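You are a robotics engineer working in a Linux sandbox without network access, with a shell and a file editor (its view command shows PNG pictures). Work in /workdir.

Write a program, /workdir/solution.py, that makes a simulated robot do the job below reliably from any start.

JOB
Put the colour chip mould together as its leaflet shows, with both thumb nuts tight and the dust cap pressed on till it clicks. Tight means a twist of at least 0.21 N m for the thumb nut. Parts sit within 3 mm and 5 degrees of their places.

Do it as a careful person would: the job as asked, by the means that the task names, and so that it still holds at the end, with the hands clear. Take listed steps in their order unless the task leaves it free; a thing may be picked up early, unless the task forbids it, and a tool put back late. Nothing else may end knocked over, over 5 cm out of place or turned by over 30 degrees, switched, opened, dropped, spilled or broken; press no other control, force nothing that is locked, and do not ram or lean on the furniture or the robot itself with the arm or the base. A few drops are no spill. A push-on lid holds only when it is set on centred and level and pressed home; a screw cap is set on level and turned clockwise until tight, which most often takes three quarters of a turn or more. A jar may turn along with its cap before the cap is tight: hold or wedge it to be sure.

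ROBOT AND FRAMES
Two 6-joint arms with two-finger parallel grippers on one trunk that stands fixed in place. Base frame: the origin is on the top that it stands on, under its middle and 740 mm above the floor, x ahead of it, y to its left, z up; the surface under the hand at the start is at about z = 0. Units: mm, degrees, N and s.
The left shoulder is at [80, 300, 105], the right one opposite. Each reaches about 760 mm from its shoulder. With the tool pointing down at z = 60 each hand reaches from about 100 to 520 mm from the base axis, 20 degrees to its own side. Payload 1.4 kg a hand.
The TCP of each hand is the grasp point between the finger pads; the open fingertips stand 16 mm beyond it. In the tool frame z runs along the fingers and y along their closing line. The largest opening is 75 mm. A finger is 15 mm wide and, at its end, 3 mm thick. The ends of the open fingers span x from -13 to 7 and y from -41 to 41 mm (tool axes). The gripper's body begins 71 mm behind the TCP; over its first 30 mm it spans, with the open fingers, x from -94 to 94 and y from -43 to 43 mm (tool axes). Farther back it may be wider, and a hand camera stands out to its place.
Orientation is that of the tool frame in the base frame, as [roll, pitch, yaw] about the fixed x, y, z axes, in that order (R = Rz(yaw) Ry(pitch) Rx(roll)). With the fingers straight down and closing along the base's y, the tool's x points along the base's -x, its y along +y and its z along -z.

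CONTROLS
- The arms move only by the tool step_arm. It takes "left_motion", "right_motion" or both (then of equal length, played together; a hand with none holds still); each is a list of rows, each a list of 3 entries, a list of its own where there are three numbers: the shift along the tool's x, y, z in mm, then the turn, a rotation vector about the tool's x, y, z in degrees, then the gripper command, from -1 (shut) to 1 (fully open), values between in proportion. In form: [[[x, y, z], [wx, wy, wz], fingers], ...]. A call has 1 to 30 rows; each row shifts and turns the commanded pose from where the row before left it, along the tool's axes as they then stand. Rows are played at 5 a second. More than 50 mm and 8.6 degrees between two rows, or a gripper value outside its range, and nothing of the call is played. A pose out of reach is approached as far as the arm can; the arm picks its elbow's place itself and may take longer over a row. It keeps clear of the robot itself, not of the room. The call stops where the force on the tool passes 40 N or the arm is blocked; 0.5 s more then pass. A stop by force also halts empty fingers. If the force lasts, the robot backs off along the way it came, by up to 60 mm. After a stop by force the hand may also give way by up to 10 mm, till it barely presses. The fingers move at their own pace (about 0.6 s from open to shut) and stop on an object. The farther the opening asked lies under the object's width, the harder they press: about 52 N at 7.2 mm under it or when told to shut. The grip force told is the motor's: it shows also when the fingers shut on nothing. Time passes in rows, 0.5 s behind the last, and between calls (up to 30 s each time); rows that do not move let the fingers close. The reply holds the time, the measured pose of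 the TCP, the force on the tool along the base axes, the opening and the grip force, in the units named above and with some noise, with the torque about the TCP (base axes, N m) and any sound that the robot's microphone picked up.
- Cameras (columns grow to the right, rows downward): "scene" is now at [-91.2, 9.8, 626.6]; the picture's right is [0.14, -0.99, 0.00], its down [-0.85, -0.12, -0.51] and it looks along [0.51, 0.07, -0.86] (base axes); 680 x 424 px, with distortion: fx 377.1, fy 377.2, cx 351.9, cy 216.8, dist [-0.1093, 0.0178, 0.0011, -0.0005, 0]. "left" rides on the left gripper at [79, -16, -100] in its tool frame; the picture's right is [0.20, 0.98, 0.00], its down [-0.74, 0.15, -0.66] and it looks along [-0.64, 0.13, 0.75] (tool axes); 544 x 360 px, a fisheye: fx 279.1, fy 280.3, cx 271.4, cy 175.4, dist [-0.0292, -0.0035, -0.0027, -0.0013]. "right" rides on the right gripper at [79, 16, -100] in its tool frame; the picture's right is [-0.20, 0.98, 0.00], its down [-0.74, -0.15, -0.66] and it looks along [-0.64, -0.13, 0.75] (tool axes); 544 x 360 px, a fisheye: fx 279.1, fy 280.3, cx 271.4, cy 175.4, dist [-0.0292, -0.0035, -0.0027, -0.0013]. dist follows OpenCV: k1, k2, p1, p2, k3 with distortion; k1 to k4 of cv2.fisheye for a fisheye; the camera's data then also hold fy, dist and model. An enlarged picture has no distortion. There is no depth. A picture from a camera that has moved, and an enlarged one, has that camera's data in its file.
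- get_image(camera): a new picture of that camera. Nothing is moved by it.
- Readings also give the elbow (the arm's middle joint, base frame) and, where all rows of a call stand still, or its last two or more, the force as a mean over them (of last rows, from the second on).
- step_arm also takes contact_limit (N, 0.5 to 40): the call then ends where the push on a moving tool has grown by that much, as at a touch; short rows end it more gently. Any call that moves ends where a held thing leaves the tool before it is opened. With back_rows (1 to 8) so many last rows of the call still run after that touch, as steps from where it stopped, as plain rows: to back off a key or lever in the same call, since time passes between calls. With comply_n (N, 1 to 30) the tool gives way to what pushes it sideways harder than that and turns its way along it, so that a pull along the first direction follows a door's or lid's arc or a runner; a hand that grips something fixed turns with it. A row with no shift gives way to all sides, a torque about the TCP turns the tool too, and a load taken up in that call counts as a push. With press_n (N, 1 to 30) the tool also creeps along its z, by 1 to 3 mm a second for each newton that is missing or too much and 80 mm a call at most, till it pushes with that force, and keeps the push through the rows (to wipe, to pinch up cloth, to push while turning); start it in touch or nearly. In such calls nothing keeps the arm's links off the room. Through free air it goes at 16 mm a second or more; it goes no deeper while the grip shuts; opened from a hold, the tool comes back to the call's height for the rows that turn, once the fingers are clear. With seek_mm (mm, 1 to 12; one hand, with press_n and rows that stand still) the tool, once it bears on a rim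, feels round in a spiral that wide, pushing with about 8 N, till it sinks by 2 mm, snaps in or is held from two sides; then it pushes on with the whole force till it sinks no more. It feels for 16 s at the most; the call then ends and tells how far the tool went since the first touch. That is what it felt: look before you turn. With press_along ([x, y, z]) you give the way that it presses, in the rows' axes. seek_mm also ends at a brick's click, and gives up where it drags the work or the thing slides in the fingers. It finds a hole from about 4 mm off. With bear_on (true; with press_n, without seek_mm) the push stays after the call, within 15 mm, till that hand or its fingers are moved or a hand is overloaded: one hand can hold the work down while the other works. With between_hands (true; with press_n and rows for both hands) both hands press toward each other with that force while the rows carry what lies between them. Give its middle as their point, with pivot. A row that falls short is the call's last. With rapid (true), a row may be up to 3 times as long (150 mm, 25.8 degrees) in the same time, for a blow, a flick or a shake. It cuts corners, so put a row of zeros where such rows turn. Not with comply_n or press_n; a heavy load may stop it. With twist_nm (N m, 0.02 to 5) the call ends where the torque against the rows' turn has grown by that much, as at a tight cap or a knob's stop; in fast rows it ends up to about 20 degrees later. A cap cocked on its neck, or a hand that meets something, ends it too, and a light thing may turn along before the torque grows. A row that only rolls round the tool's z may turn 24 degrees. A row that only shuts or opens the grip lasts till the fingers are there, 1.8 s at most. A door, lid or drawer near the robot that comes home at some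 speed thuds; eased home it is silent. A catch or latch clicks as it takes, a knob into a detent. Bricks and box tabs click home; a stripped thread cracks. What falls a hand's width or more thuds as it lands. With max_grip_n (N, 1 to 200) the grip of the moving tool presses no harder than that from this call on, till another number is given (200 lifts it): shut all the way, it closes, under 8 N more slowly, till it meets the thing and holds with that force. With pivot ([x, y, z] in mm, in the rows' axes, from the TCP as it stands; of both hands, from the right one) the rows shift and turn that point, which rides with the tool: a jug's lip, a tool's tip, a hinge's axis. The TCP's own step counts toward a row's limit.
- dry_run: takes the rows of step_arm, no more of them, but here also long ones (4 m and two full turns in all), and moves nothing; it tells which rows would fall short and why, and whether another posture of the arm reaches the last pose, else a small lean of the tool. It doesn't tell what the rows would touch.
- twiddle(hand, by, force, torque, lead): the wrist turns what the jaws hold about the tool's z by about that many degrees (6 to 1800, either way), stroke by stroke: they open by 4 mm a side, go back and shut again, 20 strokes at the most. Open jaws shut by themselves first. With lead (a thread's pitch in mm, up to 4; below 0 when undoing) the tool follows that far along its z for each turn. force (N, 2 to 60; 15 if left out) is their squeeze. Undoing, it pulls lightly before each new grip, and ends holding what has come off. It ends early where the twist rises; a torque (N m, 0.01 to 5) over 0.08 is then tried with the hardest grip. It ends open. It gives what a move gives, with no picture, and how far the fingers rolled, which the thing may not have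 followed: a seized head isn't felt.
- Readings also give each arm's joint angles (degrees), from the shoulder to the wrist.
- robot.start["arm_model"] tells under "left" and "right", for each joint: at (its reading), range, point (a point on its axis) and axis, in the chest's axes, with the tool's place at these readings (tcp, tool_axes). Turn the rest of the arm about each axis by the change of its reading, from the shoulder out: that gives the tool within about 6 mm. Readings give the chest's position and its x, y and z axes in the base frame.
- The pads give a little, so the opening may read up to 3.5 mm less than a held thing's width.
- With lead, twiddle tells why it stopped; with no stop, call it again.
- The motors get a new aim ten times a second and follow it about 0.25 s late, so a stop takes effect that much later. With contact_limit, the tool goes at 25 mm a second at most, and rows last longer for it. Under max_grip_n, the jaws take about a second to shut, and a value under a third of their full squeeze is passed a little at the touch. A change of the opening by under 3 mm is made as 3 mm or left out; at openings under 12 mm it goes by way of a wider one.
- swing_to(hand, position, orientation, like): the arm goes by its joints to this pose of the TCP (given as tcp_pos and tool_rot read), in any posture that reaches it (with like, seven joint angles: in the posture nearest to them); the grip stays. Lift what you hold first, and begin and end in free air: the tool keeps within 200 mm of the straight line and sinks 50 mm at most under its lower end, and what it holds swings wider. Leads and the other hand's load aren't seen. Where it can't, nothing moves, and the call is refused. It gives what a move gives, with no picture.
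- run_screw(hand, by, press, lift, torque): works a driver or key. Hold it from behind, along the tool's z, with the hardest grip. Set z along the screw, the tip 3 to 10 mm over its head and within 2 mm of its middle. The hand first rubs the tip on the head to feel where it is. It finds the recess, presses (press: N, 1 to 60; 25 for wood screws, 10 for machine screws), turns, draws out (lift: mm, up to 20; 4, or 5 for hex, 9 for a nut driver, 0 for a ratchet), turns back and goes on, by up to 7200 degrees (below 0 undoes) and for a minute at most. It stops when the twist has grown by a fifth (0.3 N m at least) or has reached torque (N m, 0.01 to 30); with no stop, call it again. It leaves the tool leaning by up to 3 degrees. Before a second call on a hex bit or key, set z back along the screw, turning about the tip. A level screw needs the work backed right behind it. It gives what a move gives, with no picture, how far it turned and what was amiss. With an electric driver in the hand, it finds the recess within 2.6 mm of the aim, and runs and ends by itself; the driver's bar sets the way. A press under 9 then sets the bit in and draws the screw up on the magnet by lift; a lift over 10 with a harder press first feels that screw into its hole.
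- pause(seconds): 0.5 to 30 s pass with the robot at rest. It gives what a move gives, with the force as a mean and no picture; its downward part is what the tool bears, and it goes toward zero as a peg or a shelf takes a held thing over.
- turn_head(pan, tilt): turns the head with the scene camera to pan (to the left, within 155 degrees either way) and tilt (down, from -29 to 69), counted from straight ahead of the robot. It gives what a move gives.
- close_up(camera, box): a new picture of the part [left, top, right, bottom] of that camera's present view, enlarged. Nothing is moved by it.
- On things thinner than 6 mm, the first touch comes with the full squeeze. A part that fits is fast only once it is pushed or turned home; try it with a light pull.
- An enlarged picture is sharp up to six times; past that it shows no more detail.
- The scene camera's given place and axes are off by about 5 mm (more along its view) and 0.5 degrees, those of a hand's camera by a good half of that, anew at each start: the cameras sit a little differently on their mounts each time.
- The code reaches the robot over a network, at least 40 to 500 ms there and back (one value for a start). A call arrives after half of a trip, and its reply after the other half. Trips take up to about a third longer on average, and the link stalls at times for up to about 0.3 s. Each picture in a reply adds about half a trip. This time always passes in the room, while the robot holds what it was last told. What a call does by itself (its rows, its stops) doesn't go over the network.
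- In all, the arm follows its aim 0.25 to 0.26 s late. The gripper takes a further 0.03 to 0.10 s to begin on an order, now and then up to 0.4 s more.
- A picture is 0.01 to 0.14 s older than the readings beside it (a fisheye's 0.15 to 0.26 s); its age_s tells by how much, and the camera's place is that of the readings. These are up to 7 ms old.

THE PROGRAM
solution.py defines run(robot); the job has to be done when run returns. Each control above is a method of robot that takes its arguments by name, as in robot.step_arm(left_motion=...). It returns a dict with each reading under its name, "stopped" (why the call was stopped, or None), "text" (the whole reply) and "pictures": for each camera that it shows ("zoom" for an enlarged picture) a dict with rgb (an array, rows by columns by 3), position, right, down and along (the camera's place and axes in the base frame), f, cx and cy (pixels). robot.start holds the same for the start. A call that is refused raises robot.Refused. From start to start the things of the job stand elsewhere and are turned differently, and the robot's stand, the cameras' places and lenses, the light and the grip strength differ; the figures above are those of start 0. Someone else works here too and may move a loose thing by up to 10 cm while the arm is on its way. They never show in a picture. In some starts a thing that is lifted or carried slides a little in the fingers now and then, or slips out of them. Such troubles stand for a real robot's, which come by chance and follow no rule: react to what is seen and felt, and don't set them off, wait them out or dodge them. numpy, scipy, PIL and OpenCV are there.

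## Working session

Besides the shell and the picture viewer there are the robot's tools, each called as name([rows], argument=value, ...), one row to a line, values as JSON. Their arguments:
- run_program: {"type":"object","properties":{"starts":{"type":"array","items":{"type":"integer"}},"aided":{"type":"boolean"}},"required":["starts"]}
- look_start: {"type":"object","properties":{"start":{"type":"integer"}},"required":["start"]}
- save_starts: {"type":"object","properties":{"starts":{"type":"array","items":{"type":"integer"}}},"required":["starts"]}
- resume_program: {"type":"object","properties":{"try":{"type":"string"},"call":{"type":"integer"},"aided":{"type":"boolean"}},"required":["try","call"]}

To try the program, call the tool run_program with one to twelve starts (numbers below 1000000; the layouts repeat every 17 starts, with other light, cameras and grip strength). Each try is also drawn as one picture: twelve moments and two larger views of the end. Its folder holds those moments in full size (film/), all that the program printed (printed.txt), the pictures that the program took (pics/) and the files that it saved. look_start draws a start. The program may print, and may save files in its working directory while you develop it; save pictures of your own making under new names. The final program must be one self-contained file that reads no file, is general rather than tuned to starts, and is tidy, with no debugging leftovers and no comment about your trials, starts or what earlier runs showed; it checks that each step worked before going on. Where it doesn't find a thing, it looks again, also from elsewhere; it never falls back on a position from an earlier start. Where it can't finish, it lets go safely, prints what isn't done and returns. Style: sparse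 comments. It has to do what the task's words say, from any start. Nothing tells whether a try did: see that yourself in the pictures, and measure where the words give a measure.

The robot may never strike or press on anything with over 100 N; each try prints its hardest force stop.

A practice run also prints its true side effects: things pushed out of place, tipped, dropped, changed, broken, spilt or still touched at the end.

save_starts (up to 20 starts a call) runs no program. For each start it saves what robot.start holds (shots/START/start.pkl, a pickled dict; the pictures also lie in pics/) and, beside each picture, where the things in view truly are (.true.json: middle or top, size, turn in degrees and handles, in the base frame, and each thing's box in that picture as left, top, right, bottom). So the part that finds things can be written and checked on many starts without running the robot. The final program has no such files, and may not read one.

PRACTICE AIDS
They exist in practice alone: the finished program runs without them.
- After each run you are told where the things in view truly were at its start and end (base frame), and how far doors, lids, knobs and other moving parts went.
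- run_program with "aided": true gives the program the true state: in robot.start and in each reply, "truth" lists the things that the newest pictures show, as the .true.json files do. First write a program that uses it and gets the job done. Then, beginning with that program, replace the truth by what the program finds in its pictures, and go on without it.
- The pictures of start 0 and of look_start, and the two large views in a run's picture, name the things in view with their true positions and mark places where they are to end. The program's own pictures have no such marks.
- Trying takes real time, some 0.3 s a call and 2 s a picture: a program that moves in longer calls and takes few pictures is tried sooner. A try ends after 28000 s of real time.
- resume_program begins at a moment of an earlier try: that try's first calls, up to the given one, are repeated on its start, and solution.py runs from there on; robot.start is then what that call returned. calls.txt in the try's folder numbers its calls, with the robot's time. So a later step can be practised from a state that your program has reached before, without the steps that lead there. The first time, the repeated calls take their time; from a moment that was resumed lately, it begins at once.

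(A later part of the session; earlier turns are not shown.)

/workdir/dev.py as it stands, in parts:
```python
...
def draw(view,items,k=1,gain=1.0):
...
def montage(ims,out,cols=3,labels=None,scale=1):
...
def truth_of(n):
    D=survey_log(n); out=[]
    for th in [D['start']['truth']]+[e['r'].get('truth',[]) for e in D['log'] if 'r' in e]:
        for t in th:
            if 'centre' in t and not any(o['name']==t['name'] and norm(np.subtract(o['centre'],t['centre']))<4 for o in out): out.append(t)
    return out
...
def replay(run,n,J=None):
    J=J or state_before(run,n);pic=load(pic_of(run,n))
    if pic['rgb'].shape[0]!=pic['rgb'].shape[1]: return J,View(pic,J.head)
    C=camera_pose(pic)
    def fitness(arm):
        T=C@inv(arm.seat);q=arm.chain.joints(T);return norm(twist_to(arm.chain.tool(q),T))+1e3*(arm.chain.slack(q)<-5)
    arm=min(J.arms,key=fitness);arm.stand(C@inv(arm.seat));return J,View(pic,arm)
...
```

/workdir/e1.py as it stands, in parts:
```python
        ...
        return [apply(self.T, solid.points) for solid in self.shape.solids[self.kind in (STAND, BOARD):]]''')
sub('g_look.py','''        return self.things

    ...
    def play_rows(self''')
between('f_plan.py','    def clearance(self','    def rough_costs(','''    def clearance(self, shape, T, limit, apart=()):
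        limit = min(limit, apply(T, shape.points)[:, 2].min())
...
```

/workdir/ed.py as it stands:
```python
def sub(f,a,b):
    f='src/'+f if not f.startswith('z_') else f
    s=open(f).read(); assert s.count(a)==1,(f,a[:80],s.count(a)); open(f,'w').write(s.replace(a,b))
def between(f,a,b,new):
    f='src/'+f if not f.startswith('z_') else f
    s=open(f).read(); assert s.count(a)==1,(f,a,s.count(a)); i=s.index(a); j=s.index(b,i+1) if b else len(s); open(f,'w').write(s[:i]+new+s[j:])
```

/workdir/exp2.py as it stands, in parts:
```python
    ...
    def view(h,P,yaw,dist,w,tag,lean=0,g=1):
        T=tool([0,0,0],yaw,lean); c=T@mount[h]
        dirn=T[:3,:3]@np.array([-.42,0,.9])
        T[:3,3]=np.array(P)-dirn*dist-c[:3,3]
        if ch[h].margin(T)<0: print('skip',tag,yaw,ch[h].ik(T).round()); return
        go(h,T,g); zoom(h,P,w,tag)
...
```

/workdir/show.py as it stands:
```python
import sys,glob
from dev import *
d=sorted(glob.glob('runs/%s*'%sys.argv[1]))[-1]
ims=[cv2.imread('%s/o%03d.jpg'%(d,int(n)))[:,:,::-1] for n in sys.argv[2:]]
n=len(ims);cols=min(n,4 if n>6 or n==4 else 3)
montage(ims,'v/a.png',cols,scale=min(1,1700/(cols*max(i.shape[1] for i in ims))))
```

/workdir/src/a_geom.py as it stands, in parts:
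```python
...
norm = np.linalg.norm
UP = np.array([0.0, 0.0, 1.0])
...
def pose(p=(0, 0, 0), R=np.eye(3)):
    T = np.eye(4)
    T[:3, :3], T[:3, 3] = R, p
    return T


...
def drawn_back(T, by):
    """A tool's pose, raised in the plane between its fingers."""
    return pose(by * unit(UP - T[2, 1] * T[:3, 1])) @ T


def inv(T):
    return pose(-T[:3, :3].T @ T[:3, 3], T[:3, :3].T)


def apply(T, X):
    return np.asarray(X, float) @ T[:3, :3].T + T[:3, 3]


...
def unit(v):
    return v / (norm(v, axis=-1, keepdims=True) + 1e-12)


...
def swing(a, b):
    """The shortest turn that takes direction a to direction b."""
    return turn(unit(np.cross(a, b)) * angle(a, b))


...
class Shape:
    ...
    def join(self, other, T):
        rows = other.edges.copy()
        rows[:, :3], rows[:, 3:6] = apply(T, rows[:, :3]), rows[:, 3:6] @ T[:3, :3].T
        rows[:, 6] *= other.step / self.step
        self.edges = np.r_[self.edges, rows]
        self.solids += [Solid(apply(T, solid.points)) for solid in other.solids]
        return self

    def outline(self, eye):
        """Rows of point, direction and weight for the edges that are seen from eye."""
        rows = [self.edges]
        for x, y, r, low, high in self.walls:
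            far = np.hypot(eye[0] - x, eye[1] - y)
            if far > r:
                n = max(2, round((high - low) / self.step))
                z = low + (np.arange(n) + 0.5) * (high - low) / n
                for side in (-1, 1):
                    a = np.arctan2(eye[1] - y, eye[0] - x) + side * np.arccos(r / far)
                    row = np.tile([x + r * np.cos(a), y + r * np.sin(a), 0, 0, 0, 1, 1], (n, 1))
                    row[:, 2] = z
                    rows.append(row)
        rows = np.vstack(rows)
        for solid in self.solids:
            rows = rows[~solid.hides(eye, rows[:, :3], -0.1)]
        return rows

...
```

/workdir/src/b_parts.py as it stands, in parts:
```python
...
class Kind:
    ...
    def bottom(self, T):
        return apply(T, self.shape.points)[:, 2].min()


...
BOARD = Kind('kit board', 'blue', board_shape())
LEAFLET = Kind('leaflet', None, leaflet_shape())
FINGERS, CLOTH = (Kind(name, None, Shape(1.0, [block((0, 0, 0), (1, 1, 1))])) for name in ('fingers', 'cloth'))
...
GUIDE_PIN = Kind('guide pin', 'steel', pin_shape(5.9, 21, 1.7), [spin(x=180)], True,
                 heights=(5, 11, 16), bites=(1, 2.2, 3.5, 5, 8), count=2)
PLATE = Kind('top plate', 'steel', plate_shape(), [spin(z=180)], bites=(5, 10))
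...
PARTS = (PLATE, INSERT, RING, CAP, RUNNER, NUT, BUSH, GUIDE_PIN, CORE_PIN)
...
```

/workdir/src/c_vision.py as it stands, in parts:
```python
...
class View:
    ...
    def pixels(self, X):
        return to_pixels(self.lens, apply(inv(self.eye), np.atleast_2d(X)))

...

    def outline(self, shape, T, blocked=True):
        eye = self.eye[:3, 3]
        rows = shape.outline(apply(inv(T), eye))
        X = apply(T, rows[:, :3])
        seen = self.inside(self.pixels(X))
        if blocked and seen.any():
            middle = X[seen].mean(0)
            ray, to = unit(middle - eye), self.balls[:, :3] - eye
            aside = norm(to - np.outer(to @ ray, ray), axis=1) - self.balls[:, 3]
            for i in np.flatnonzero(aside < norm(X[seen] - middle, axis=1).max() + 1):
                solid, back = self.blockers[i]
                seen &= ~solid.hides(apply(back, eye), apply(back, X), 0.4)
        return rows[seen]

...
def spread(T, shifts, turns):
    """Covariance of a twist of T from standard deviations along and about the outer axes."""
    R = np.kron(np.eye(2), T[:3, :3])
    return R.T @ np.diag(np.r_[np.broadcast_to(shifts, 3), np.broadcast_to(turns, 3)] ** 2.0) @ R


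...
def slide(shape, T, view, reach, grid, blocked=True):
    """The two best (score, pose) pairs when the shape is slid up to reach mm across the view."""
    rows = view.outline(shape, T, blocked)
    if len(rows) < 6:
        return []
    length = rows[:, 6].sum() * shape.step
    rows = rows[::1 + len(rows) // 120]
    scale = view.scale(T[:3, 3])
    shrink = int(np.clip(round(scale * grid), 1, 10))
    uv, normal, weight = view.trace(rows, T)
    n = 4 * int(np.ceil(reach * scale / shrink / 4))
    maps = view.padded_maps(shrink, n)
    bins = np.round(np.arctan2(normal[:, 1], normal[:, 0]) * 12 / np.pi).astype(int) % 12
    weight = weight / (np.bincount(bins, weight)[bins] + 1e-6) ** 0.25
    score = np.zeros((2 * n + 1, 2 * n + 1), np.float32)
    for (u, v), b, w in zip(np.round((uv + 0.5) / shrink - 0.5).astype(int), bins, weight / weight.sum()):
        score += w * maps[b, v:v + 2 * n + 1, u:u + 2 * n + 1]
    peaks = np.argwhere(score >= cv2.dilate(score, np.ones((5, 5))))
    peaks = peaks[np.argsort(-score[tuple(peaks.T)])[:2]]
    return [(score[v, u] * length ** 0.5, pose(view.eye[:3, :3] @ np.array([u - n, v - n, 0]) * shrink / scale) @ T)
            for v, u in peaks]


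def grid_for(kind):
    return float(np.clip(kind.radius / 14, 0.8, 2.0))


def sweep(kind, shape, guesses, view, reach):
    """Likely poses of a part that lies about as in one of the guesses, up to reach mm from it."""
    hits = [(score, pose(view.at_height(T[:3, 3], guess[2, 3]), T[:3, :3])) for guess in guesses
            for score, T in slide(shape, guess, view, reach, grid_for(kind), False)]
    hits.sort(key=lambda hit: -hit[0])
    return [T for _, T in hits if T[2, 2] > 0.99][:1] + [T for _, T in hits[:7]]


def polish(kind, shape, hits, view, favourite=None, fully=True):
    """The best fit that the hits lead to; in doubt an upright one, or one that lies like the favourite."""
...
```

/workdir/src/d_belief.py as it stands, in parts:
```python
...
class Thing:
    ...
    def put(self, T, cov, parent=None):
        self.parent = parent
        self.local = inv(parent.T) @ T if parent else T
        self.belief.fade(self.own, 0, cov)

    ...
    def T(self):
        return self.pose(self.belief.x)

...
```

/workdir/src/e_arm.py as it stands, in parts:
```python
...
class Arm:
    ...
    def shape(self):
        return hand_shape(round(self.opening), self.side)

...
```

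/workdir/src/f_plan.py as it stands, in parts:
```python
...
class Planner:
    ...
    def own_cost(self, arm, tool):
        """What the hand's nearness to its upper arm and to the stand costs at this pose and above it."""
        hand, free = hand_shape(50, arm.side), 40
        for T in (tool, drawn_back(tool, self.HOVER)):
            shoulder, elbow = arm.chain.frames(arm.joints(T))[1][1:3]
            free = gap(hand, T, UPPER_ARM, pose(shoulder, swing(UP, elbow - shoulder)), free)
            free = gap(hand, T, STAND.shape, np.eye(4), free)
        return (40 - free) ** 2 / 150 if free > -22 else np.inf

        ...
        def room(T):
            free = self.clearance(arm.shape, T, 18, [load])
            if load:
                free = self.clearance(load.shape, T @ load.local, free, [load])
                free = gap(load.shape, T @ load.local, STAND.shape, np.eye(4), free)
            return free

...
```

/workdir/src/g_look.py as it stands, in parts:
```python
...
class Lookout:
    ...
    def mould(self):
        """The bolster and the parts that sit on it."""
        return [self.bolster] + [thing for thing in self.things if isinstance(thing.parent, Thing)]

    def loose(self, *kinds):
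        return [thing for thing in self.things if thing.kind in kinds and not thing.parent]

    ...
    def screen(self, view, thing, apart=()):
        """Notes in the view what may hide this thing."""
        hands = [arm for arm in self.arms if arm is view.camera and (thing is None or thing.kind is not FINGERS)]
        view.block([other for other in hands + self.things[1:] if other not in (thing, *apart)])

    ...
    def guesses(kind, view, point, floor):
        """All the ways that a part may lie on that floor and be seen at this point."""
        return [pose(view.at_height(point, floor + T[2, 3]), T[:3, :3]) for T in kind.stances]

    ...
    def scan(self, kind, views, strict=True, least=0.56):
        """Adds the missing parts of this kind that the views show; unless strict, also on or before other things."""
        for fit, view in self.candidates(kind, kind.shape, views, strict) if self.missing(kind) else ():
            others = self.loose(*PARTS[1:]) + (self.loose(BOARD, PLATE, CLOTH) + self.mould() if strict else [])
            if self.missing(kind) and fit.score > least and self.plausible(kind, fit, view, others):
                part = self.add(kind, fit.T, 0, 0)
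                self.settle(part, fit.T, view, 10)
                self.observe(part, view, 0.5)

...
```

```bash
cd /workdir; sed -e 's/left hand would fall short: row 1 (row 1: the arm would //; s/no clear posture reaches the last pose from here//; s/about the base axes//' runs/027_start37/printed.txt | awk '/^\[/{printf "\n%s", $0; next} {gsub(/^ +/,""); gsub(/meet the robot.s body; /,""); gsub(/every row is in reach/,"OK"); gsub(/; it does with the tool turned by/,""); printf " || %s", substr($0,1,58)}' | cut -c1-270 | sed -n 1,24p
```

```text
[ 1.1 -2.2 -9.7] [ 5.4  8.3 -1.3] [   9.  -61.  156.   77.   78. -112.] room 9.0 -54/-40 -50/-33 -52/-34 || short by 74.0 mm and 38.0 degrees; ) || short by 54.0 mm and 29.0 degrees; ) || short by 53.0 mm and 29.0 degrees; )
[ 1.8 -1.1 -9.8] [ 5.2  8.5 -0. ] [ 38. -64. 157.  75.  91. -83.] room 9.0 -58/-39 -53/-34 -57/-34 || short by 80.0 mm and 40.0 degrees; ) || short by 59.0 mm and 32.0 degrees; ) || short by 60.0 mm and 32.0 degrees; )
[ 2.5  0.  -9.7] [4.9 8.6 1.3] [ 63. -59. 158.  74. 103. -58.] room 7.7 -51/-40 -56/-31 -55/-34 || short by 84.0 mm and 41.0 degrees; ) || short by 63.0 mm and 34.0 degrees; ) || short by 70.0 mm and 35.0 degrees; )
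[ 4.2  3.3 -8.5] [-3.6 -8.  -4.9] [ 50. -58. 157.  80. 122. 112.] room 9.0 -57/-37 -57/-38 -53/-38 || short by 73.0 mm and 6.0 degrees; ) || short by 55.0 mm and 5.0 degrees; ) || short by 76.0 mm and 6.0 degrees; )
[ 3.7  2.2 -9. ] [-4.1 -8.3 -3.7] [ 21. -66. 157.  73. 110.  79.] room 9.0 -52/-37 -58/-35 -56/-36 || short by 67.0 mm and 4.0 degrees; ) || short by 51.0 mm and 4.0 degrees; ) || short by 67.0 mm and 4.0 degrees; )
[ 3.1  1.1 -9.4] [-4.6 -8.5 -2.5] [ -5. -64. 156.  69.  95.  55.] room 9.0 -48/-39 -54/-33 -57/-37 || short by 58.0 mm and 4.0 degrees; ) || short by 45.0 mm and 3.0 degrees; ) || short by 57.0 mm and 4.0 degrees; )
[ 2.5  0.  -9.7] [-4.9 -8.6 -1.3] [-21. -55. 155.  66.  85.  39.] room 8.1 -51/-36 -50/-29 -53/-33 || short by 49.0 mm and 4.0 degrees; ) || short by 39.0 mm and 3.0 degrees; ) || short by 46.0 mm and 4.0 degrees; )
[ 1.8 -1.1 -9.8] [-5.2 -8.5  0. ] [-29. -45. 154.  65.  79.  30.] room 7.2 -52/-33 -45/-24 -47/-28 || short by 40.0 mm and 4.0 degrees;  [-25.0, 15.0, -7.0] deg || short by 34.0 mm and 3.0 degrees; ) || short by 35.0 mm and 3.0 degrees; )
[ 1.1 -2.2 -9.7] [-5.4 -8.3  1.3] [-34. -34. 152.  64.  76.  23.] room 8.1 -44/-24 -39/-21 -36/-16 || short by 28.0 mm and 3.0 degrees;  [-25.0, 15.0, -6.0] deg || short by 30.0 mm and 3.0 degrees; ) || short by 25.0 mm and 3.0 degrees; )
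[ 0.4 -3.3 -9.4] [-5.5 -8.   2.5] [-37. -24. 150.  64.  73.  18.] room 9.0 -34/-15 -33/-13 -26/-8 || short by 17.0 mm and 2.0 degrees;  [-13.0, 8.0, -3.0] degr || short by 24.0 mm and 3.0 degrees; ) || short by 12.0 mm and 2.0 degrees;  [-25.0, 15.0, -6.0] deg
[-0.3 -4.3 -9. ] [-5.5 -7.5  3.7] [-39. -13. 147.  65.  72.  14.] room 9.0 -21/-5 -29/-7 -20/6 || OK || short by 19.0 mm and 3.0 degrees; ) || OK
[-1.  -5.2 -8.5] [-5.4 -6.8  4.9] [-40.  -3. 144.  66.  70.  11.] room 9.0 -23/-1 -24/-3 -22/14 || OK || short by 13.0 mm and 2.0 degrees; ) || OK
[-1.7 -6.1 -7.7] [-5.2 -6.1  5.9] [-41.   6. 141.  67.  70.   7.] room 8.2 -24/2 -27/-0 -22/18 || OK || short by 10.0 mm and 2.0 degrees; ) || OK
[ 5.5 -1.9 -8.1] [-6.8  4.7 -5.7] [ -8. -83. 159.  71.  74. -36.] room 9.0 -60/-49 -60/-37 -59/-44 || short by 114.0 mm and 26.0 degrees; ) || short by 87.0 mm and 20.0 degrees; ) || short by 75.0 mm and 17.0 degrees; )
[ 4.6 -1.3 -8.8] [-7.4  4.9 -4.6] [ 13. -73. 158.  67.  88. -18.] room 9.0 -57/-49 -59/-29 -60/-33 || short by 109.0 mm and 24.0 degrees; ) || short by 84.0 mm and 20.0 degrees; ) || short by 77.0 mm and 18.0 degrees; )
[ 3.6 -0.7 -9.3] [-7.9  5.  -3.4] [ 19. -61. 156.  64.  93. -12.] room 9.0 -51/-51 -59/-22 -57/-23 || short by 109.0 mm and 23.0 degrees; ) || short by 80.0 mm and 18.0 degrees; ) || short by 81.0 mm and 18.0 degrees; )
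[ 2.5  0.  -9.7] [-8.3  5.1 -2.1] [ 22. -49. 153.  63.  95.  -9.] room 9.0 -51/-47 -59/-9 -58/-15 || short by 106.0 mm and 22.0 degrees; ) || short by 73.0 mm and 16.0 degrees;  [-7.0, 29.0, -2.0] deg || short by 77.0 mm and 17.0 degrees; )
[ 1.4  0.7 -9.9] [-8.6  5.  -0.9] [ 24. -38. 151.  62.  97.  -7.] room 9.0 -57/-38 -56/-1 -59/-5 || short by 103.0 mm and 23.0 degrees; ) || short by 65.0 mm and 15.0 degrees;  [-8.0, 29.0, 1.0] degr || short by 72.0 mm and 16.0 degrees; )
[ 0.2  1.3 -9.9] [-8.7  4.9  0.4] [ 25. -28. 147.  63.  98.  -5.] room 9.0 -58/-27 -60/9 -61/11 || short by 94.0 mm and 21.0 degrees; ) || short by 52.0 mm and 12.0 degrees;  [-8.0, 29.0, 4.0] degr || short by 57.0 mm and 13.0 degrees;  [-8.0, 29.0, 4.0] degr
[-0.9  2.  -9.8] [-8.7  4.7  1.7] [ 25. -18. 144.  64.  98.  -4.] room 9.0 -59/-19 -52/18 -50/14 || short by 83.0 mm and 19.0 degrees;  [-8.0, 28.0, 6.0] degr || short by 43.0 mm and 10.0 degrees;  [-26.0, 14.0, 5.0] deg || short by 40.0 mm and 9.0 degrees;  [-26.0, 14.
[-2.   2.6 -9.5] [-8.5  4.4  3. ] [ 25.  -9. 140.  65.  98.  -2.] room 7.9 -58/-15 -45/21 -39/20 || short by 70.0 mm and 16.0 degrees;  [-8.0, 28.0, 9.0] degr || short by 35.0 mm and 8.0 degrees;  [-4.0, 14.0, 5.0] degre || short by 23.0 mm and 6.0 degrees;  [-13.0, 7.0
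[-3.1  3.1 -9. ] [-8.1  4.   4.2] [ 25.   0. 137.  68.  99.  -1.] room 2.2 -47/-6 -39/20 -29/26 || short by 51.0 mm and 13.0 degrees;  [-3.0, 13.0, 6.0] degr || short by 22.0 mm and 6.0 degrees;  [-12.0, 6.0, 6.0] degre || OK
[-4.1  3.6 -8.4] [-7.7  3.6  5.3] [ 25.   9. 133.  70.  99.  -0.] room -0.7 -37/4 -34/21 -20/33 || short by 27.0 mm and 7.0 degrees;  [-11.0, 5.0, 8.0] degre || OK || OK
```

```bash
cd /workdir; python3 - <<'E'
from ed import *
sub('a_geom.py','''    """A tool's pose, raised in the plane between its fingers."""
    return pose(by * unit(UP - T[2, 1] * T[:3, 1])) @ T
''','''    """A tool's pose, raised in the plane between its fingers; next to an arm's foot it backs out along them."""
    cramped = np.hypot(T[0, 3] - 60, abs(T[1, 3]) - 300) < 135
    return pose(by * (-T[:3, 2] if cramped else unit(UP - T[2, 1] * T[:3, 1]))) @ T
''')
sub('f_plan.py','if free > -22 else','if free > -30 else')
sub('g_look.py','''            others = self.loose(*PARTS[1:]) + (self.loose(BOARD, PLATE, CLOTH) + self.mould() if strict else [])
''','''            others = [thing for thing in self.room() if thing.kind in PARTS[1:] and (thing.kind is kind or not thing.parent)
                      or strict and thing.kind is not LEAFLET and not isinstance(thing.parent, Arm)]
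''')
E
grep -n "guide pin" runs/025_start35/log.txt | cut -c1-190 | sed -n 1,70p
```

```text
20:  354   o13 guide pin score 0.78 seen 127 sur 7 d [-7.9 -5.2  9.6] [ 0.8 -0.2 -1.5] at [411.3 307.6  15.5] TRUE [413 312   7] t87 y1.0
21:  355   o14 guide pin score 0.76 seen 108 sur 1 d [ 3.6  1.1 -3.8] [ 0.4 -0.4 -0. ] at [463.  151.9  25.2] TRUE [456 151  29] t0 y101.0
22:  355 scan guide pin 22 [[418.0, 312.0, 6.0], [460.0, 151.0, 28.0]]
304:  998 STATE setting in the guide pin 343
305: 1000 plan guide pin left cost 65.5 from [417.6 307.6  19.7] z [ -0.    0.1 -10. ] to [247.  148.4  27.7] z [ -0.  -0. -10.] seat None [24, 24]
306: 1001 plan guide pin left cost 19.8 from [457.4 151.9  46.6] z [ 2.5 -0.7 -9.6] to [262.   26.8  57.3] z [ 0.6 -2.5 -9.7] seat 0 [24, 24]
307: 1001 plan guide pin left cost 19.8 from [457.4 151.9  46.6] z [ 2.5 -0.7 -9.6] to [262.   26.8  57.3] z [ 0.6 -2.5 -9.7] seat 0 [24, 24]
309: 1019   o108 polish guide pin 0.73 [458.4 147.3  29.2] axis [-0.  0. 10.] TRUE [456 151  29] t0 y101.0
310: 1019   o109 guide pin score 0.74 seen 127 sur 0 d [-0.1  0.   0.1] [-0.1  0.   0. ] at [458.4 147.3  29.1] TRUE [456 151  29] t0 y101.0
311: 1020 plan guide pin left cost 19.0 from [455.4 148.8  47.6] z [ 2.3 -1.1 -9.7] to [262.   26.8  57.3] z [ 0.6 -2.5 -9.7] seat 0 [24, 24]
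315: 1026   o110 guide pin score 0.80 seen 127 sur 2 d [-0.8 -0.6  0.2] [-0.1 -0.   0. ] at [457.3 146.9  29.3] TRUE [456 151  29] t0 y101.0
320: 1038   o111 guide pin score 0.78 seen 74 sur 0 d [ 0.2 -0.1 -0.2] [ 0.3  0.2 -0. ] at [456.2 145.2  72.7] TRUE [455 149  73] t1 y101.0
322: 1048   o112 guide pin score 0.84 seen 75 sur 3 d [ 0.4 -1.3 -1.5] [0.2 0.3 0. ] at [263.2  20.6 108.7] TRUE [262  21 108] t1 y50.0
326: 1055   o114 guide pin score 0.82 seen 59 sur 0 d [ 0.2 -0.3 -0.3] [0.1 0.  0. ] at [262.9  21.5  58.5] TRUE [261  22  58] t1 y50.0
337: 1075   o117 guide pin score 0.85 seen 86 sur 3 d [-0.8  0.9  1.7] [-0.7 -0.3  0. ] at [262.2  23.6  40.5] TRUE [261  23  39] t0 y50.0
338: 1075 INSTALLED guide pin [  0.2   0.3   0.   -0.    0.  -45. ] clock 706.8 call 380
339: 1075 STATE setting in the guide pin 380
340: 1077 plan guide pin left cost 65.0 from [417.9 307.4  19.7] z [ -0.    0.1 -10. ] to [247.2 148.3  27.7] z [ -0.  -0. -10.] seat None [24, 24]
341: 1078 plan guide pin left cost 65.0 from [417.9 307.4  19.7] z [ -0.    0.1 -10. ] to [247.2 148.3  27.7] z [ -0.  -0. -10.] seat None [24, 24]
343: 1089   o118 polish guide pin 0.40 [405.1 311.3  14.5] axis [ 1.4 -8.1  5.7] TRUE [413 312   7] t87 y1.0
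344: 1089 TROUBLE the guide pin is not where it was call 385 in ['install', 'approach', 'inspect']
346: 1151   o119 guide pin score 0.76 seen 126 sur 7 d [-8.3 -5.5 10.2] [ 0.9  0.  -1.4] at [410.1 307.1  16.1] TRUE [413 312   7] t87 y1.0
347: 1151 scan guide pin 20 [[418.0, 311.0, 6.0]]
348: 1153 plan guide pin left cost 68.1 from [417.5 295.6  18.8] z [ 0.   2.7 -9.6] to [243.7 161.7  27. ] z [ 0.  -2.6 -9.7] seat None [24, 24]
349: 1155 plan guide pin left cost 68.1 from [417.5 295.6  18.8] z [ 0.   2.7 -9.6] to [243.7 161.7  27. ] z [ 0.  -2.6 -9.7] seat None [24, 24]
351: 1178   o120 polish guide pin 0.47 [428.5 303.1  10.5] axis [0.2 1.  9.9] TRUE [413 312   7] t87 y1.0
352: 1178 TROUBLE the guide pin is not where it was call 423 in ['install', 'approach', 'inspect']
354: 1242   o121 guide pin score 0.59 seen 132 sur 0 d [-0.2 -0.1  0.6] [-0.2  0.   0.7] at [162.4 151.7   6.5] TRUE [261  23  39] t0 y50.0
355: 1242 scan guide pin 21 [[163.0, 152.0, 6.0]]
356: 1245 plan guide pin left cost 76.9 from [154.9 151.9  17.5] z [ 5.  -0.1 -8.7] to [243.2 147.   27.7] z [  0.   0. -10.] seat None [54, 54]
357: 1247 plan guide pin left cost 76.9 from [154.9 151.9  17.5] z [ 5.  -0.1 -8.7] to [243.2 147.   27.7] z [  0.   0. -10.] seat None [54, 54]
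359: 1266   o122 polish guide pin 0.66 [168.8 138.9   3.8] axis [ -0.1 -10.    0. ] TRUE [261  23  39] t0 y50.0
360: 1266   o123 guide pin score 0.66 seen 117 sur 1 d [ 2.6 -0.  -2.1] [-0.  -0.   0.1] at [168.8 138.9   3.8] TRUE [261  23  39] t0 y50.0
361: 1269 plan NONE guide pin [168.4 138.8   4. ] [ -0. -10.   0.]
362: 1275   o124 polish guide pin 0.59 [165.  160.4   5.7] axis [ 0.1 10.  -0.1] TRUE [261  23  39] t0 y50.0
363: 1276   o125 guide pin score 0.63 seen 119 sur 0 d [ 0.3  0.  -0.5] [-0.  -0.   0.3] at [165.1 160.4   5.4] TRUE [261  23  39] t0 y50.0
364: 1278 plan NONE guide pin [165.  160.4   5.5] [ -0.1 -10.    0. ]
365: 1289   o126 polish guide pin 0.43 [166.5 181.6   6.4] axis [ 0.1 10.  -0.1] TRUE [261  23  39] t0 y50.0
366: 1289 TROUBLE the guide pin is not where it was call 466 in ['install', 'approach', 'inspect']
368: 1346   o127 guide pin score 0.74 seen 126 sur 6 d [-8.1 -5.4 10. ] [ 0.8  0.  -1.5] at [409.9 306.9  15.9] TRUE [413 312   7] t87 y1.0
369: 1346 scan guide pin 19 [[417.0, 311.0, 6.0]]
370: 1349 plan guide pin left cost 72.4 from [417.4 309.2  19.4] z [ 0.1  5.1 -8.6] to [242.1 145.2  27.4] z [ 4.3  2.5 -8.7] seat None [19, 24]
371: 1351 plan guide pin left cost 72.4 from [417.4 309.2  19.4] z [ 0.1  5.1 -8.6] to [242.1 145.2  27.4] z [ 4.3  2.5 -8.7] seat None [19, 24]
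373: 1392   o128 polish guide pin 0.53 [424.7 304.4  12.4] axis [-0.1 -9.9  1.6] TRUE [414 312   7] t87 y1.0
374: 1393   o129 guide pin score 0.53 seen 119 sur 0 d [-0.4  0.4  3.4] [ 0.3 -0.   0. ] at [424.7 304.4  12.3] TRUE [414 312   7] t87 y1.0
375: 1393 TROUBLE the guide pin is not where it was call 504 in ['install', 'approach', 'inspect']
377: 1451 scan guide pin 21 []
378: 1506   o130 guide pin score 0.69 seen 99 sur 0 d [ 0.1  1.8 -0.2] [-0.   0.   1.9] at [266.1  -1.2  48.1] TRUE [261  23  39] t0 y50.0
379: 1506 scan guide pin 17 [[266.0, -1.0, 48.0]]
380: 1507 plan guide pin right cost 47.9 from [265.8 -23.5  58.1] z [ 0.   7.1 -7.1] to [ 262.9 -179.3   51.3] z [ 6.1 -3.5 -7.1] seat None [24, 24]
381: 1508 plan guide pin right cost 47.9 from [265.8 -23.5  58.1] z [ 0.   7.1 -7.1] to [ 262.9 -179.3   51.3] z [ 6.1 -3.5 -7.1] seat None [24, 24]
383: 1530   o131 polish guide pin 0.49 [247.9 -28.   53.5] axis [ 9.2 -3.4  1.8] TRUE [261  23  39] t0 y50.0
384: 1530 TROUBLE the guide pin is not where it was call 567 in ['install', 'approach', 'inspect']
386: 1582   o132 guide pin score 0.56 seen 132 sur 1 d [-1.2  8.2  3.2] [ 0.1 -0.   1.3] at [161.1 143.7   9.1] TRUE [261  23  39] t0 y50.0
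387: 1582 scan guide pin 23 [[162.0, 144.0, 7.0]]
388: 1585 plan guide pin left cost 81.5 from [154.4 144.1  18.2] z [ 5.  -0.  -8.7] to [243.  146.7  27.7] z [  0.   0. -10.] seat None [54, 54]
389: 1589 plan guide pin left cost 81.5 from [154.4 144.1  18.2] z [ 5.  -0.  -8.7] to [243.  146.7  27.7] z [  0.   0. -10.] seat None [54, 54]
391: 1607   o133 polish guide pin 0.61 [168.7 139.1   3.8] axis [ 0.1 10.  -0.1] TRUE [261  23  39] t0 y50.0
392: 1608   o134 guide pin score 0.64 seen 117 sur 1 d [ 2.6 -0.9 -2.1] [-0.  -0.   0.5] at [168.8 138.    3.8] TRUE [261  23  39] t0 y50.0
393: 1610 plan NONE guide pin [168.7 138.    3.7] [ -0.1 -10.    0. ]
394: 1616   o135 polish guide pin 0.63 [164.4 159.8   6.7] axis [ 0.3 10.  -0.5] TRUE [261  23  39] t0 y50.0
395: 1616   o136 guide pin score 0.62 seen 120 sur 0 d [-0.3  0.1  0.6] [-0.1 -0.   1.6] at [164.6 160.    6.5] TRUE [261  23  39] t0 y50.0
396: 1619 plan NONE guide pin [164.7 160.    6. ] [ -0.1 -10.    0. ]
397: 1631   o137 polish guide pin 0.49 [165.  169.5   1.6] axis [  0.1 -10.    0.5] TRUE [261  23  39] t0 y50.0
398: 1631 TROUBLE the guide pin is not where it was call 613 in ['install', 'approach', 'inspect']
400: 1681 scan guide pin 23 []
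401: 1728   o138 guide pin score 0.53 seen 134 sur 0 d [-0.2  1.6  0.6] [-0.   0.   0.8] at [162.6 214.9   6.5] TRUE [261  23  39] t0 y50.0
402: 1728 scan guide pin 17 [[163.0, 215.0, 6.0]]
403: 1730 plan NONE guide pin [162.8 215.    6.1] [ -0. -10.   0.]
404: 1732 plan NONE guide pin [162.8 215.    6.1] [ -0. -10.   0.]
```

```bash
cd /workdir; python3 show.py 025_start35 118 120 128 119 122 130
```

```text
(no output)
```

View /workdir/v/a.png

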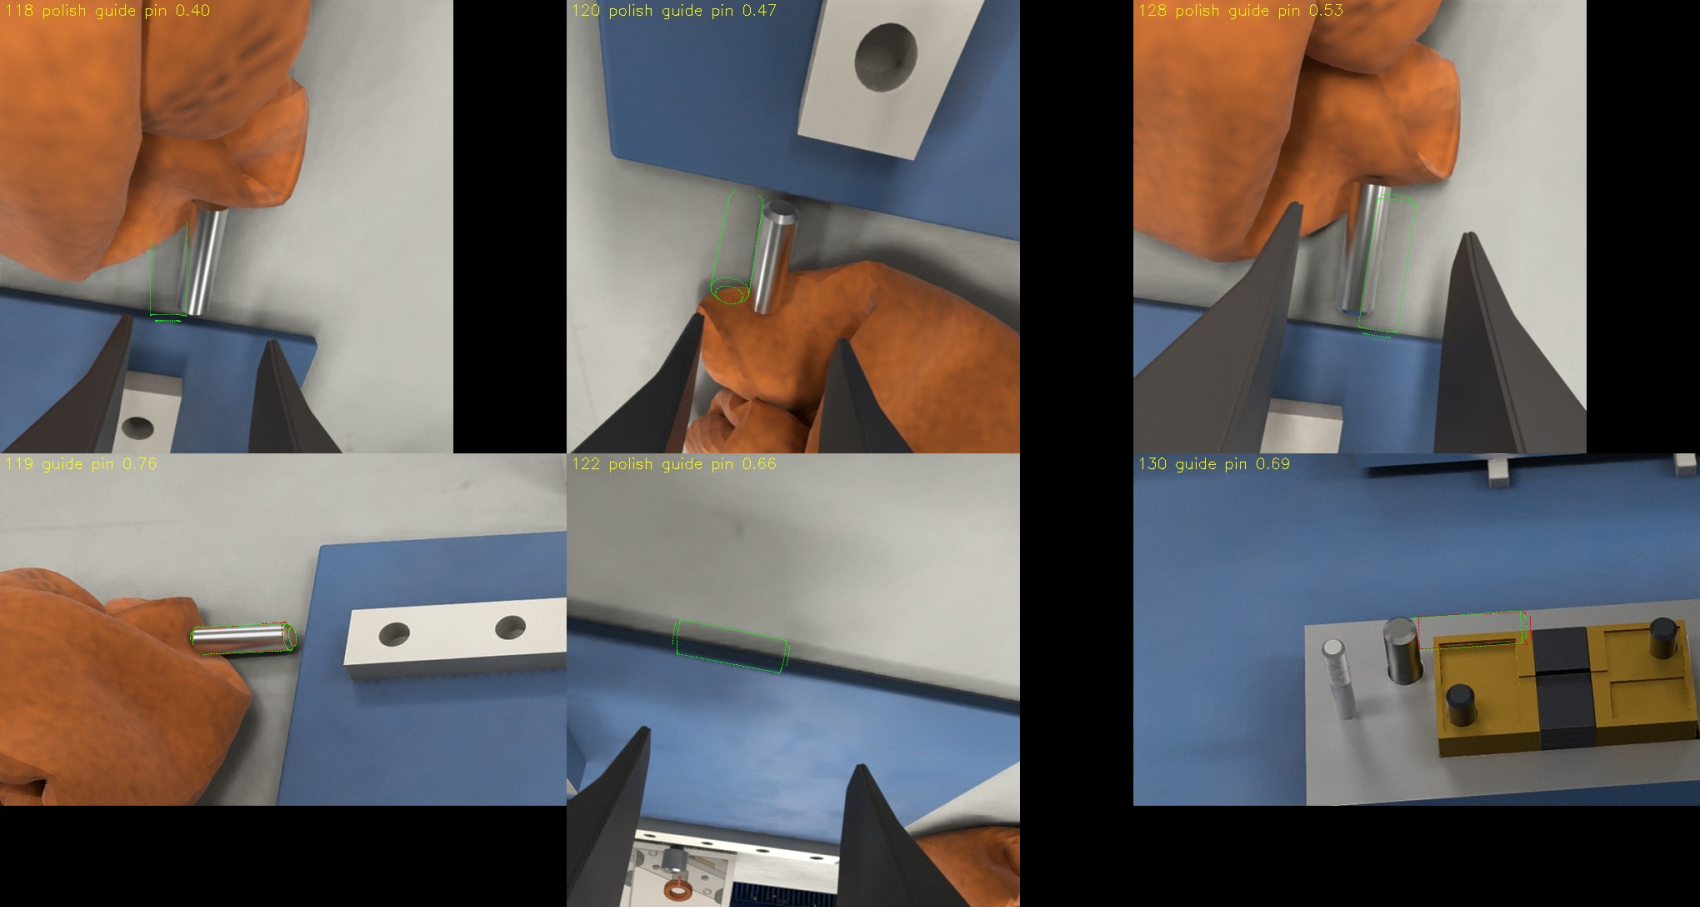

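```bash
cd /workdir; grep -H "polish guide pin" runs/02[0-5]*/log.txt | sed 's/runs\///; s/\/log.txt//' | awk '{print}' | cut -c1-150 | grep -v "t0 y\|t1 y" | head -30; cat tscan.py; python3 - <<'E'
from dev import *
for n in (0,1,2,3,5,6,7,9,10,12,13,14,15,16):
    try: print(n,[(t['name'][:5],t['centre'],t['tilt']) for t in truth_of(n) if 'pin' in t['name'] and t['tilt']>10])
    except Exception as e: print(n,e)
E
```

```text
025_start35: 1089   o118 polish guide pin 0.40 [405.1 311.3  14.5] axis [ 1.4 -8.1  5.7] TRUE [413 312   7] t87 y1.0
025_start35: 1178   o120 polish guide pin 0.47 [428.5 303.1  10.5] axis [0.2 1.  9.9] TRUE [413 312   7] t87 y1.0
025_start35: 1392   o128 polish guide pin 0.53 [424.7 304.4  12.4] axis [-0.1 -9.9  1.6] TRUE [414 312   7] t87 y1.0
025_start41: 1229   o120 polish guide pin 0.65 [488.3 170.1   0.8] axis [10.   0.  -0.1] TRUE [486 175   6] t90 y-90.0
025_start41: 1290   o125 polish guide pin 0.79 [303.2 152.6  17.1] axis [-8.7 -5.   0.6] TRUE [303 155  14] t90 y-60.0
025_start41: 1342   o130 polish guide pin 0.91 [244.4 100.2  31.8] axis [ 0.   0.1 10. ] TRUE [245 100  29] t180 y-6.0
from dev import *
import time
_c=Lookout.candidates;VERB=os.environ.get('V','')
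def _cand(s,k,*a):
    r=_c(s,k,*a)
    if VERB and VERB in k.name+' all': print('  ',k.name,['%s %.2f/%.0f'%(f.T[:3,3].round().astype(int),f.score,f.evidence) for f,v in r[:k.count+3]])
    return r
Lookout.candidates=_cand
def offline(n):
    D=survey_log(n); R=FakeRobot(0); R.start=D['start']; J=Job(R)
    pics=[e['pic'] for e in D['log'] if e['tag'] in('scene','tile')]
    th=truth_of(n); by=[t for t in th if t['name']=='top plate'][0]['centre'][1]+20
    for arm in J.arms:
        h=np.degrees(np.arcsin(np.clip(by+200*arm.side,-300,300)/330))
        arm.stand(shift(60,300*arm.side)@spin(z=h)@shift(330,0,190)@spin(y=160))
    t0=time.time()
    first=View(D['start']['pictures']['scene'],J.head); J.locate_board(first); b0=J.board.T[:2,3]
    scene=View(pics[0],J.head)
    J.locate_board(scene); ok=J.observe(J.board,scene,0.45)
    L=J.add(LEAFLET,J.board.T@shift(182,0,2),(8,25,0),(0,0,3)); ok2=J.observe(L,scene,0.45)
    J.locate_cloths(scene)
    views=[View(p,J.head) for p in pics[1:]]
    J.locate_bolster(views)
    for k in PARTS: J.scan(k,views)
    out='%d t%.0f board0 %s board %s %s leaf %s %s |'%(n,time.time()-t0,np.round(b0-(315,by)),np.round(J.board.T[:2,3]-(315,by)),ok,np.round(L.T[:2,3]-(497,by)),ok2)
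    worst=0
    tb=[t for t in th if 'bolster' in t['name']][0]; off=J.bolster.T[:3,3]-(np.array(tb['centre'])-(0,0,12)); J.off=off
    for t in th:
        k=KINDS.get(t['name'],BOLSTER if 'bolster' in t['name'] else None)
        if not k: continue
        c=np.array(t['centre'])-(0,0,12*(k is BOLSTER))+off
        P=min((p for p in J.things if p.kind is k),key=lambda p:norm(p.T[:3,3]-c),default=None)
        if P is None or norm(P.T[:3,3]-c)>18: out+=' MISS %s %s'%(k.name,c.round()); continue
        tilt=angle(P.T[:3,2],UP); tt=t['tilt']
        if len(k.alike)==48: tilt=min(tilt,180-tilt); tt=min(tt,180-tt)
        worst=max(worst,norm(P.T[:3,3]-c))
        if abs(tilt-tt)>10: out+=' tilt %s %d/%d'%(k.name,tilt,tt)
        elif k is INSERT and abs((np.degrees(np.arctan2(P.T[1,0],P.T[0,0]))-t['yaw']+180)%360-180)>10: out+=' yaw insert'
    print(out,'n',len(J.things),'worst %.0f'%worst,flush=True)
    ims=[]
    for v in [scene]+views[::-1]:
        v.eye=J.head.eye(J.belief.x,v.lens); v.block([])
        im=draw(v,[(p.shape,p.T,(0,255,0) if p.kind in PARTS else (255,0,255)) for p in J.things[1:] if p.kind is not CLOTH])
        m=v.cover([s.points for p in J.things if p.kind is CLOTH for s in p.shape.solids]+[b for a in J.arms for b in a.bodies()]+[s.points for s in STAND.shape.solids[2:]])
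        im[m]=im[m]*.6+(0,90,0); ims.append(im)
    montage(ims[1:],'v/s%d.png'%n,3,scale=.85); montage(ims[:1],'v/w%d.png'%n,1)
    return J,views
if __name__=='__main__':
    for n in sys.argv[1:]: offline(int(n))
0 [('core ', [480.0, 49.0, 9.0], 83)]
1 [('guide', [413.0, 312.0, 7.0], 87), ('core ', [483.0, 234.0, 5.0], 90)]
2 []
3 [('core ', [486.0, -138.0, 12.0], 54)]
5 []
6 []
7 [('guide', [486.0, 175.0, 6.0], 90)]
9 []
10 [('guide', [487.0, 268.0, 6.0], 90)]
12 [('core ', [480.0, 254.0, 5.0], 90)]
13 [('core ', [483.0, 276.0, 5.0], 90)]
14 [('core ', [479.0, 118.0, 5.0], 90)]
15 []
16 [('core ', [476.0, -80.0, 5.0], 90)]
```

```bash
cd /workdir; python3 - <<'E'
from ed import *
sub('a_geom.py','''    def outline(self, eye):
        """Rows of point, direction and weight for the edges that are seen from eye."""
        rows = [self.edges]''','''    def outline(self, eye, across=(-1, 1)):
        """Rows of point, direction and weight for the edges that are seen from eye, and lines across round walls."""
        rows = [self.edges]''')
sub('a_geom.py','for side in (-1, 1):\n                    a = np.arctan2','for side in across:\n                    a = np.arctan2')
sub('c_vision.py','''    def outline(self, shape, T, blocked=True):
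        eye = self.eye[:3, 3]
        rows = shape.outline(apply(inv(T), eye))''','''    def outline(self, shape, T, blocked=True, across=(-1, 1)):
        eye = self.eye[:3, 3]
        rows = shape.outline(apply(inv(T), eye), across)''')
sub('c_vision.py','''    rows = view.outline(shape, T, blocked)
    if len(rows) < 6:
        return []''','''    rows = view.outline(shape, T, blocked, (-1, -0.25, 0.25, 1) if shape is GUIDE_PIN.shape else (-1, 1))
    if len(rows) < 6:
        return []''')
sub('c_vision.py','''def grid_for(kind):''','''def gleam(T, view):
    """How clearly the streaks of a polished pin lie at T and end with it (0 to 1)."""
    r, _, h = GUIDE_PIN.half
    s, t = np.meshgrid(np.linspace(-0.7, 0.7, 15) * r, np.r_[-h - 8, np.linspace(-0.7, 0.7, 7) * h, h + 8])
    across = unit(np.cross(T[:3, 2], T[:3, 3] - view.eye[:3, 3]))
    uv = view.pixels(T[:3, 3] + np.outer(s, across) + np.outer(t, T[:3, 2])).reshape(*s.shape, 2)
    strip = cv2.remap(view.tone, np.float32(uv), None, cv2.INTER_LINEAR, borderMode=cv2.BORDER_REPLICATE).mean(2)
    strip -= strip.mean(1, keepdims=True)
    streaks = np.median(strip[1:-1], 0)
    power = streaks @ streaks + 1e-6
    beyond = np.clip(strip[[0, -1]] @ streaks / power, 0, 1).mean()
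    ridge = min(np.maximum(np.diff(streaks), 0).sum(), np.maximum(-np.diff(streaks), 0).sum())
    return ridge, np.sqrt(power/15), beyond


def grid_for(kind):''')
E
cat > t5.py <<'E'
from dev import *
def trial(run,n,prior,ax):
    J,v=replay(run,n)
    part=min(J.loose(GUIDE_PIN),key=lambda p:norm(p.T[:3,3]-prior)); T=pose(prior,swing(UP,unit(np.array(ax,float)+1e-6)));part.put(T,spread(T,4,4))
    J.screen(v,part);k=GUIDE_PIN
    hits=sweep(k,k.shape,[part.T,*J.guesses(k,v,T[:3,3],k.bottom(T))],v,20)
    fits=[polish(k,k.shape,[h],v,part.T,False) for h in hits]
    fit=polish(k,k.shape,hits,v,part.T)
    print(run,n,'best %.2f'%fit.score,np.array(gleam(fit.T,v)),fit.T[:3,3].round(),'|',' '.join('%.2f:%.0f/%.1f'%(f.score,gleam(f.T,v)[0],gleam(f.T,v)[2]) for f in fits))
    return draw(v,[(k.shape,fit.T)])
ims=[]
for n in (118,120,128): ims.append(trial('025_start35',n,(418,311,6),(0,1,0)))
for n in (122,124,133): ims.append(trial('025_start35',n,(163,152,6),(0,1,0)))
ims.append(trial('025_start35',131,(266,-1,48),(0,1,0)))
ims.append(trial('025_start35',108,(460,151,28),(0,0,1)))
ims.append(trial('025_start41',120,(488,172,6),(1,0,0)))
ims.append(trial('025_start41',125,(303,152,14),(-8.7,-5,0)))
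ims.append(trial('025_start41',130,(244,100,29),(0,0,1)))
montage(ims,'v/a.png',4,scale=.7)
E
python3 t5.py
```

```text
025_start35 118 best 0.42 [ 0.07 29.06  0.89] [398. 298.  21.] | 0.28:0/0.6 0.25:0/0.1 0.25:0/0.1 0.31:16/0.1 0.33:0/0.1 0.29:7/0.5 0.18:1/0.8 0.41:0/0.9
025_start35 120 best 0.57 [108.64  38.7    0.1 ] [416. 317.   5.] | 0.27:0/0.0 0.21:29/0.0 0.26:8/0.5 0.36:42/0.0 0.57:109/0.1 0.56:109/0.1 0.56:109/0.1 0.51:69/0.0
025_start35 128 best 0.51 [13.95 16.97  0.06] [422. 304.  12.] | 0.25:0/1.0 0.47:27/0.1 0.49:14/0.1 0.48:27/0.1 0.48:27/0.1 0.37:1/0.9 0.45:17/0.2 0.24:7/0.5
025_start35 122 best 0.57 [ 6.36 33.3   1.  ] [164. 173.  -3.] | 0.16:1/1.0 0.55:7/1.0 0.54:6/1.0 0.45:6/0.9 0.55:7/1.0 0.46:6/0.9 0.46:6/0.9 0.57:6/1.0
025_start35 124 best 0.53 [ 1.79 28.06  1.  ] [166. 128.   5.] | 0.10:0/0.5 0.48:2/1.0 0.46:3/0.9 0.49:1/1.0 0.48:3/0.9 0.53:2/1.0 0.45:4/0.9 0.48:4/0.9
025_start35 133 best 0.57 [ 6.37 33.41  0.95] [165. 150.  -5.] | 0.29:0/0.9 0.52:6/0.9 0.54:6/1.0 0.55:6/1.0 0.55:7/0.9 0.55:7/1.0 0.54:7/0.9 0.38:7/0.9
025_start35 131 best 0.83 [37.31 19.6   0.34] [259.  28.  42.] | 0.25:0/0.4 0.51:43/0.8 0.26:99/0.1 0.26:106/0.1 0.45:19/0.2 0.54:43/0.8 0.41:0/0.9 0.53:42/0.8
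025_start35 108 best 0.74 [2.11 8.6  0.43] [458. 147.  29.] | 0.73:2/0.4 0.24:8/0.0 0.73:2/0.4 0.73:2/0.4 0.23:8/0.0 0.39:44/0.8 0.39:43/0.9 0.24:16/0.0
025_start41 120 best 0.86 [168.95  29.48   0.02] [484. 172.   8.] | 0.38:78/0.2 0.62:106/0.0 0.86:169/0.0 0.86:169/0.0 0.43:69/0.2 0.47:88/0.0 0.35:51/0.1 0.17:4/1.0
025_start41 125 best 0.79 [89.4 37.1  0. ] [303. 152.  17.] | 0.37:67/0.3 0.41:84/0.0 0.36:32/0.0 0.51:86/0.0 0.42:69/0.0 0.45:68/0.0 0.45:88/0.3 0.42:65/0.0
025_start41 130 best 0.91 [6.3  7.79 0.42] [245. 100.  32.] | 0.91:6/0.4 0.91:6/0.4 0.91:6/0.4 0.51:51/0.3 0.40:0/0.7 0.38:10/0.5 0.29:0/0.5 0.36:6/0.5
```

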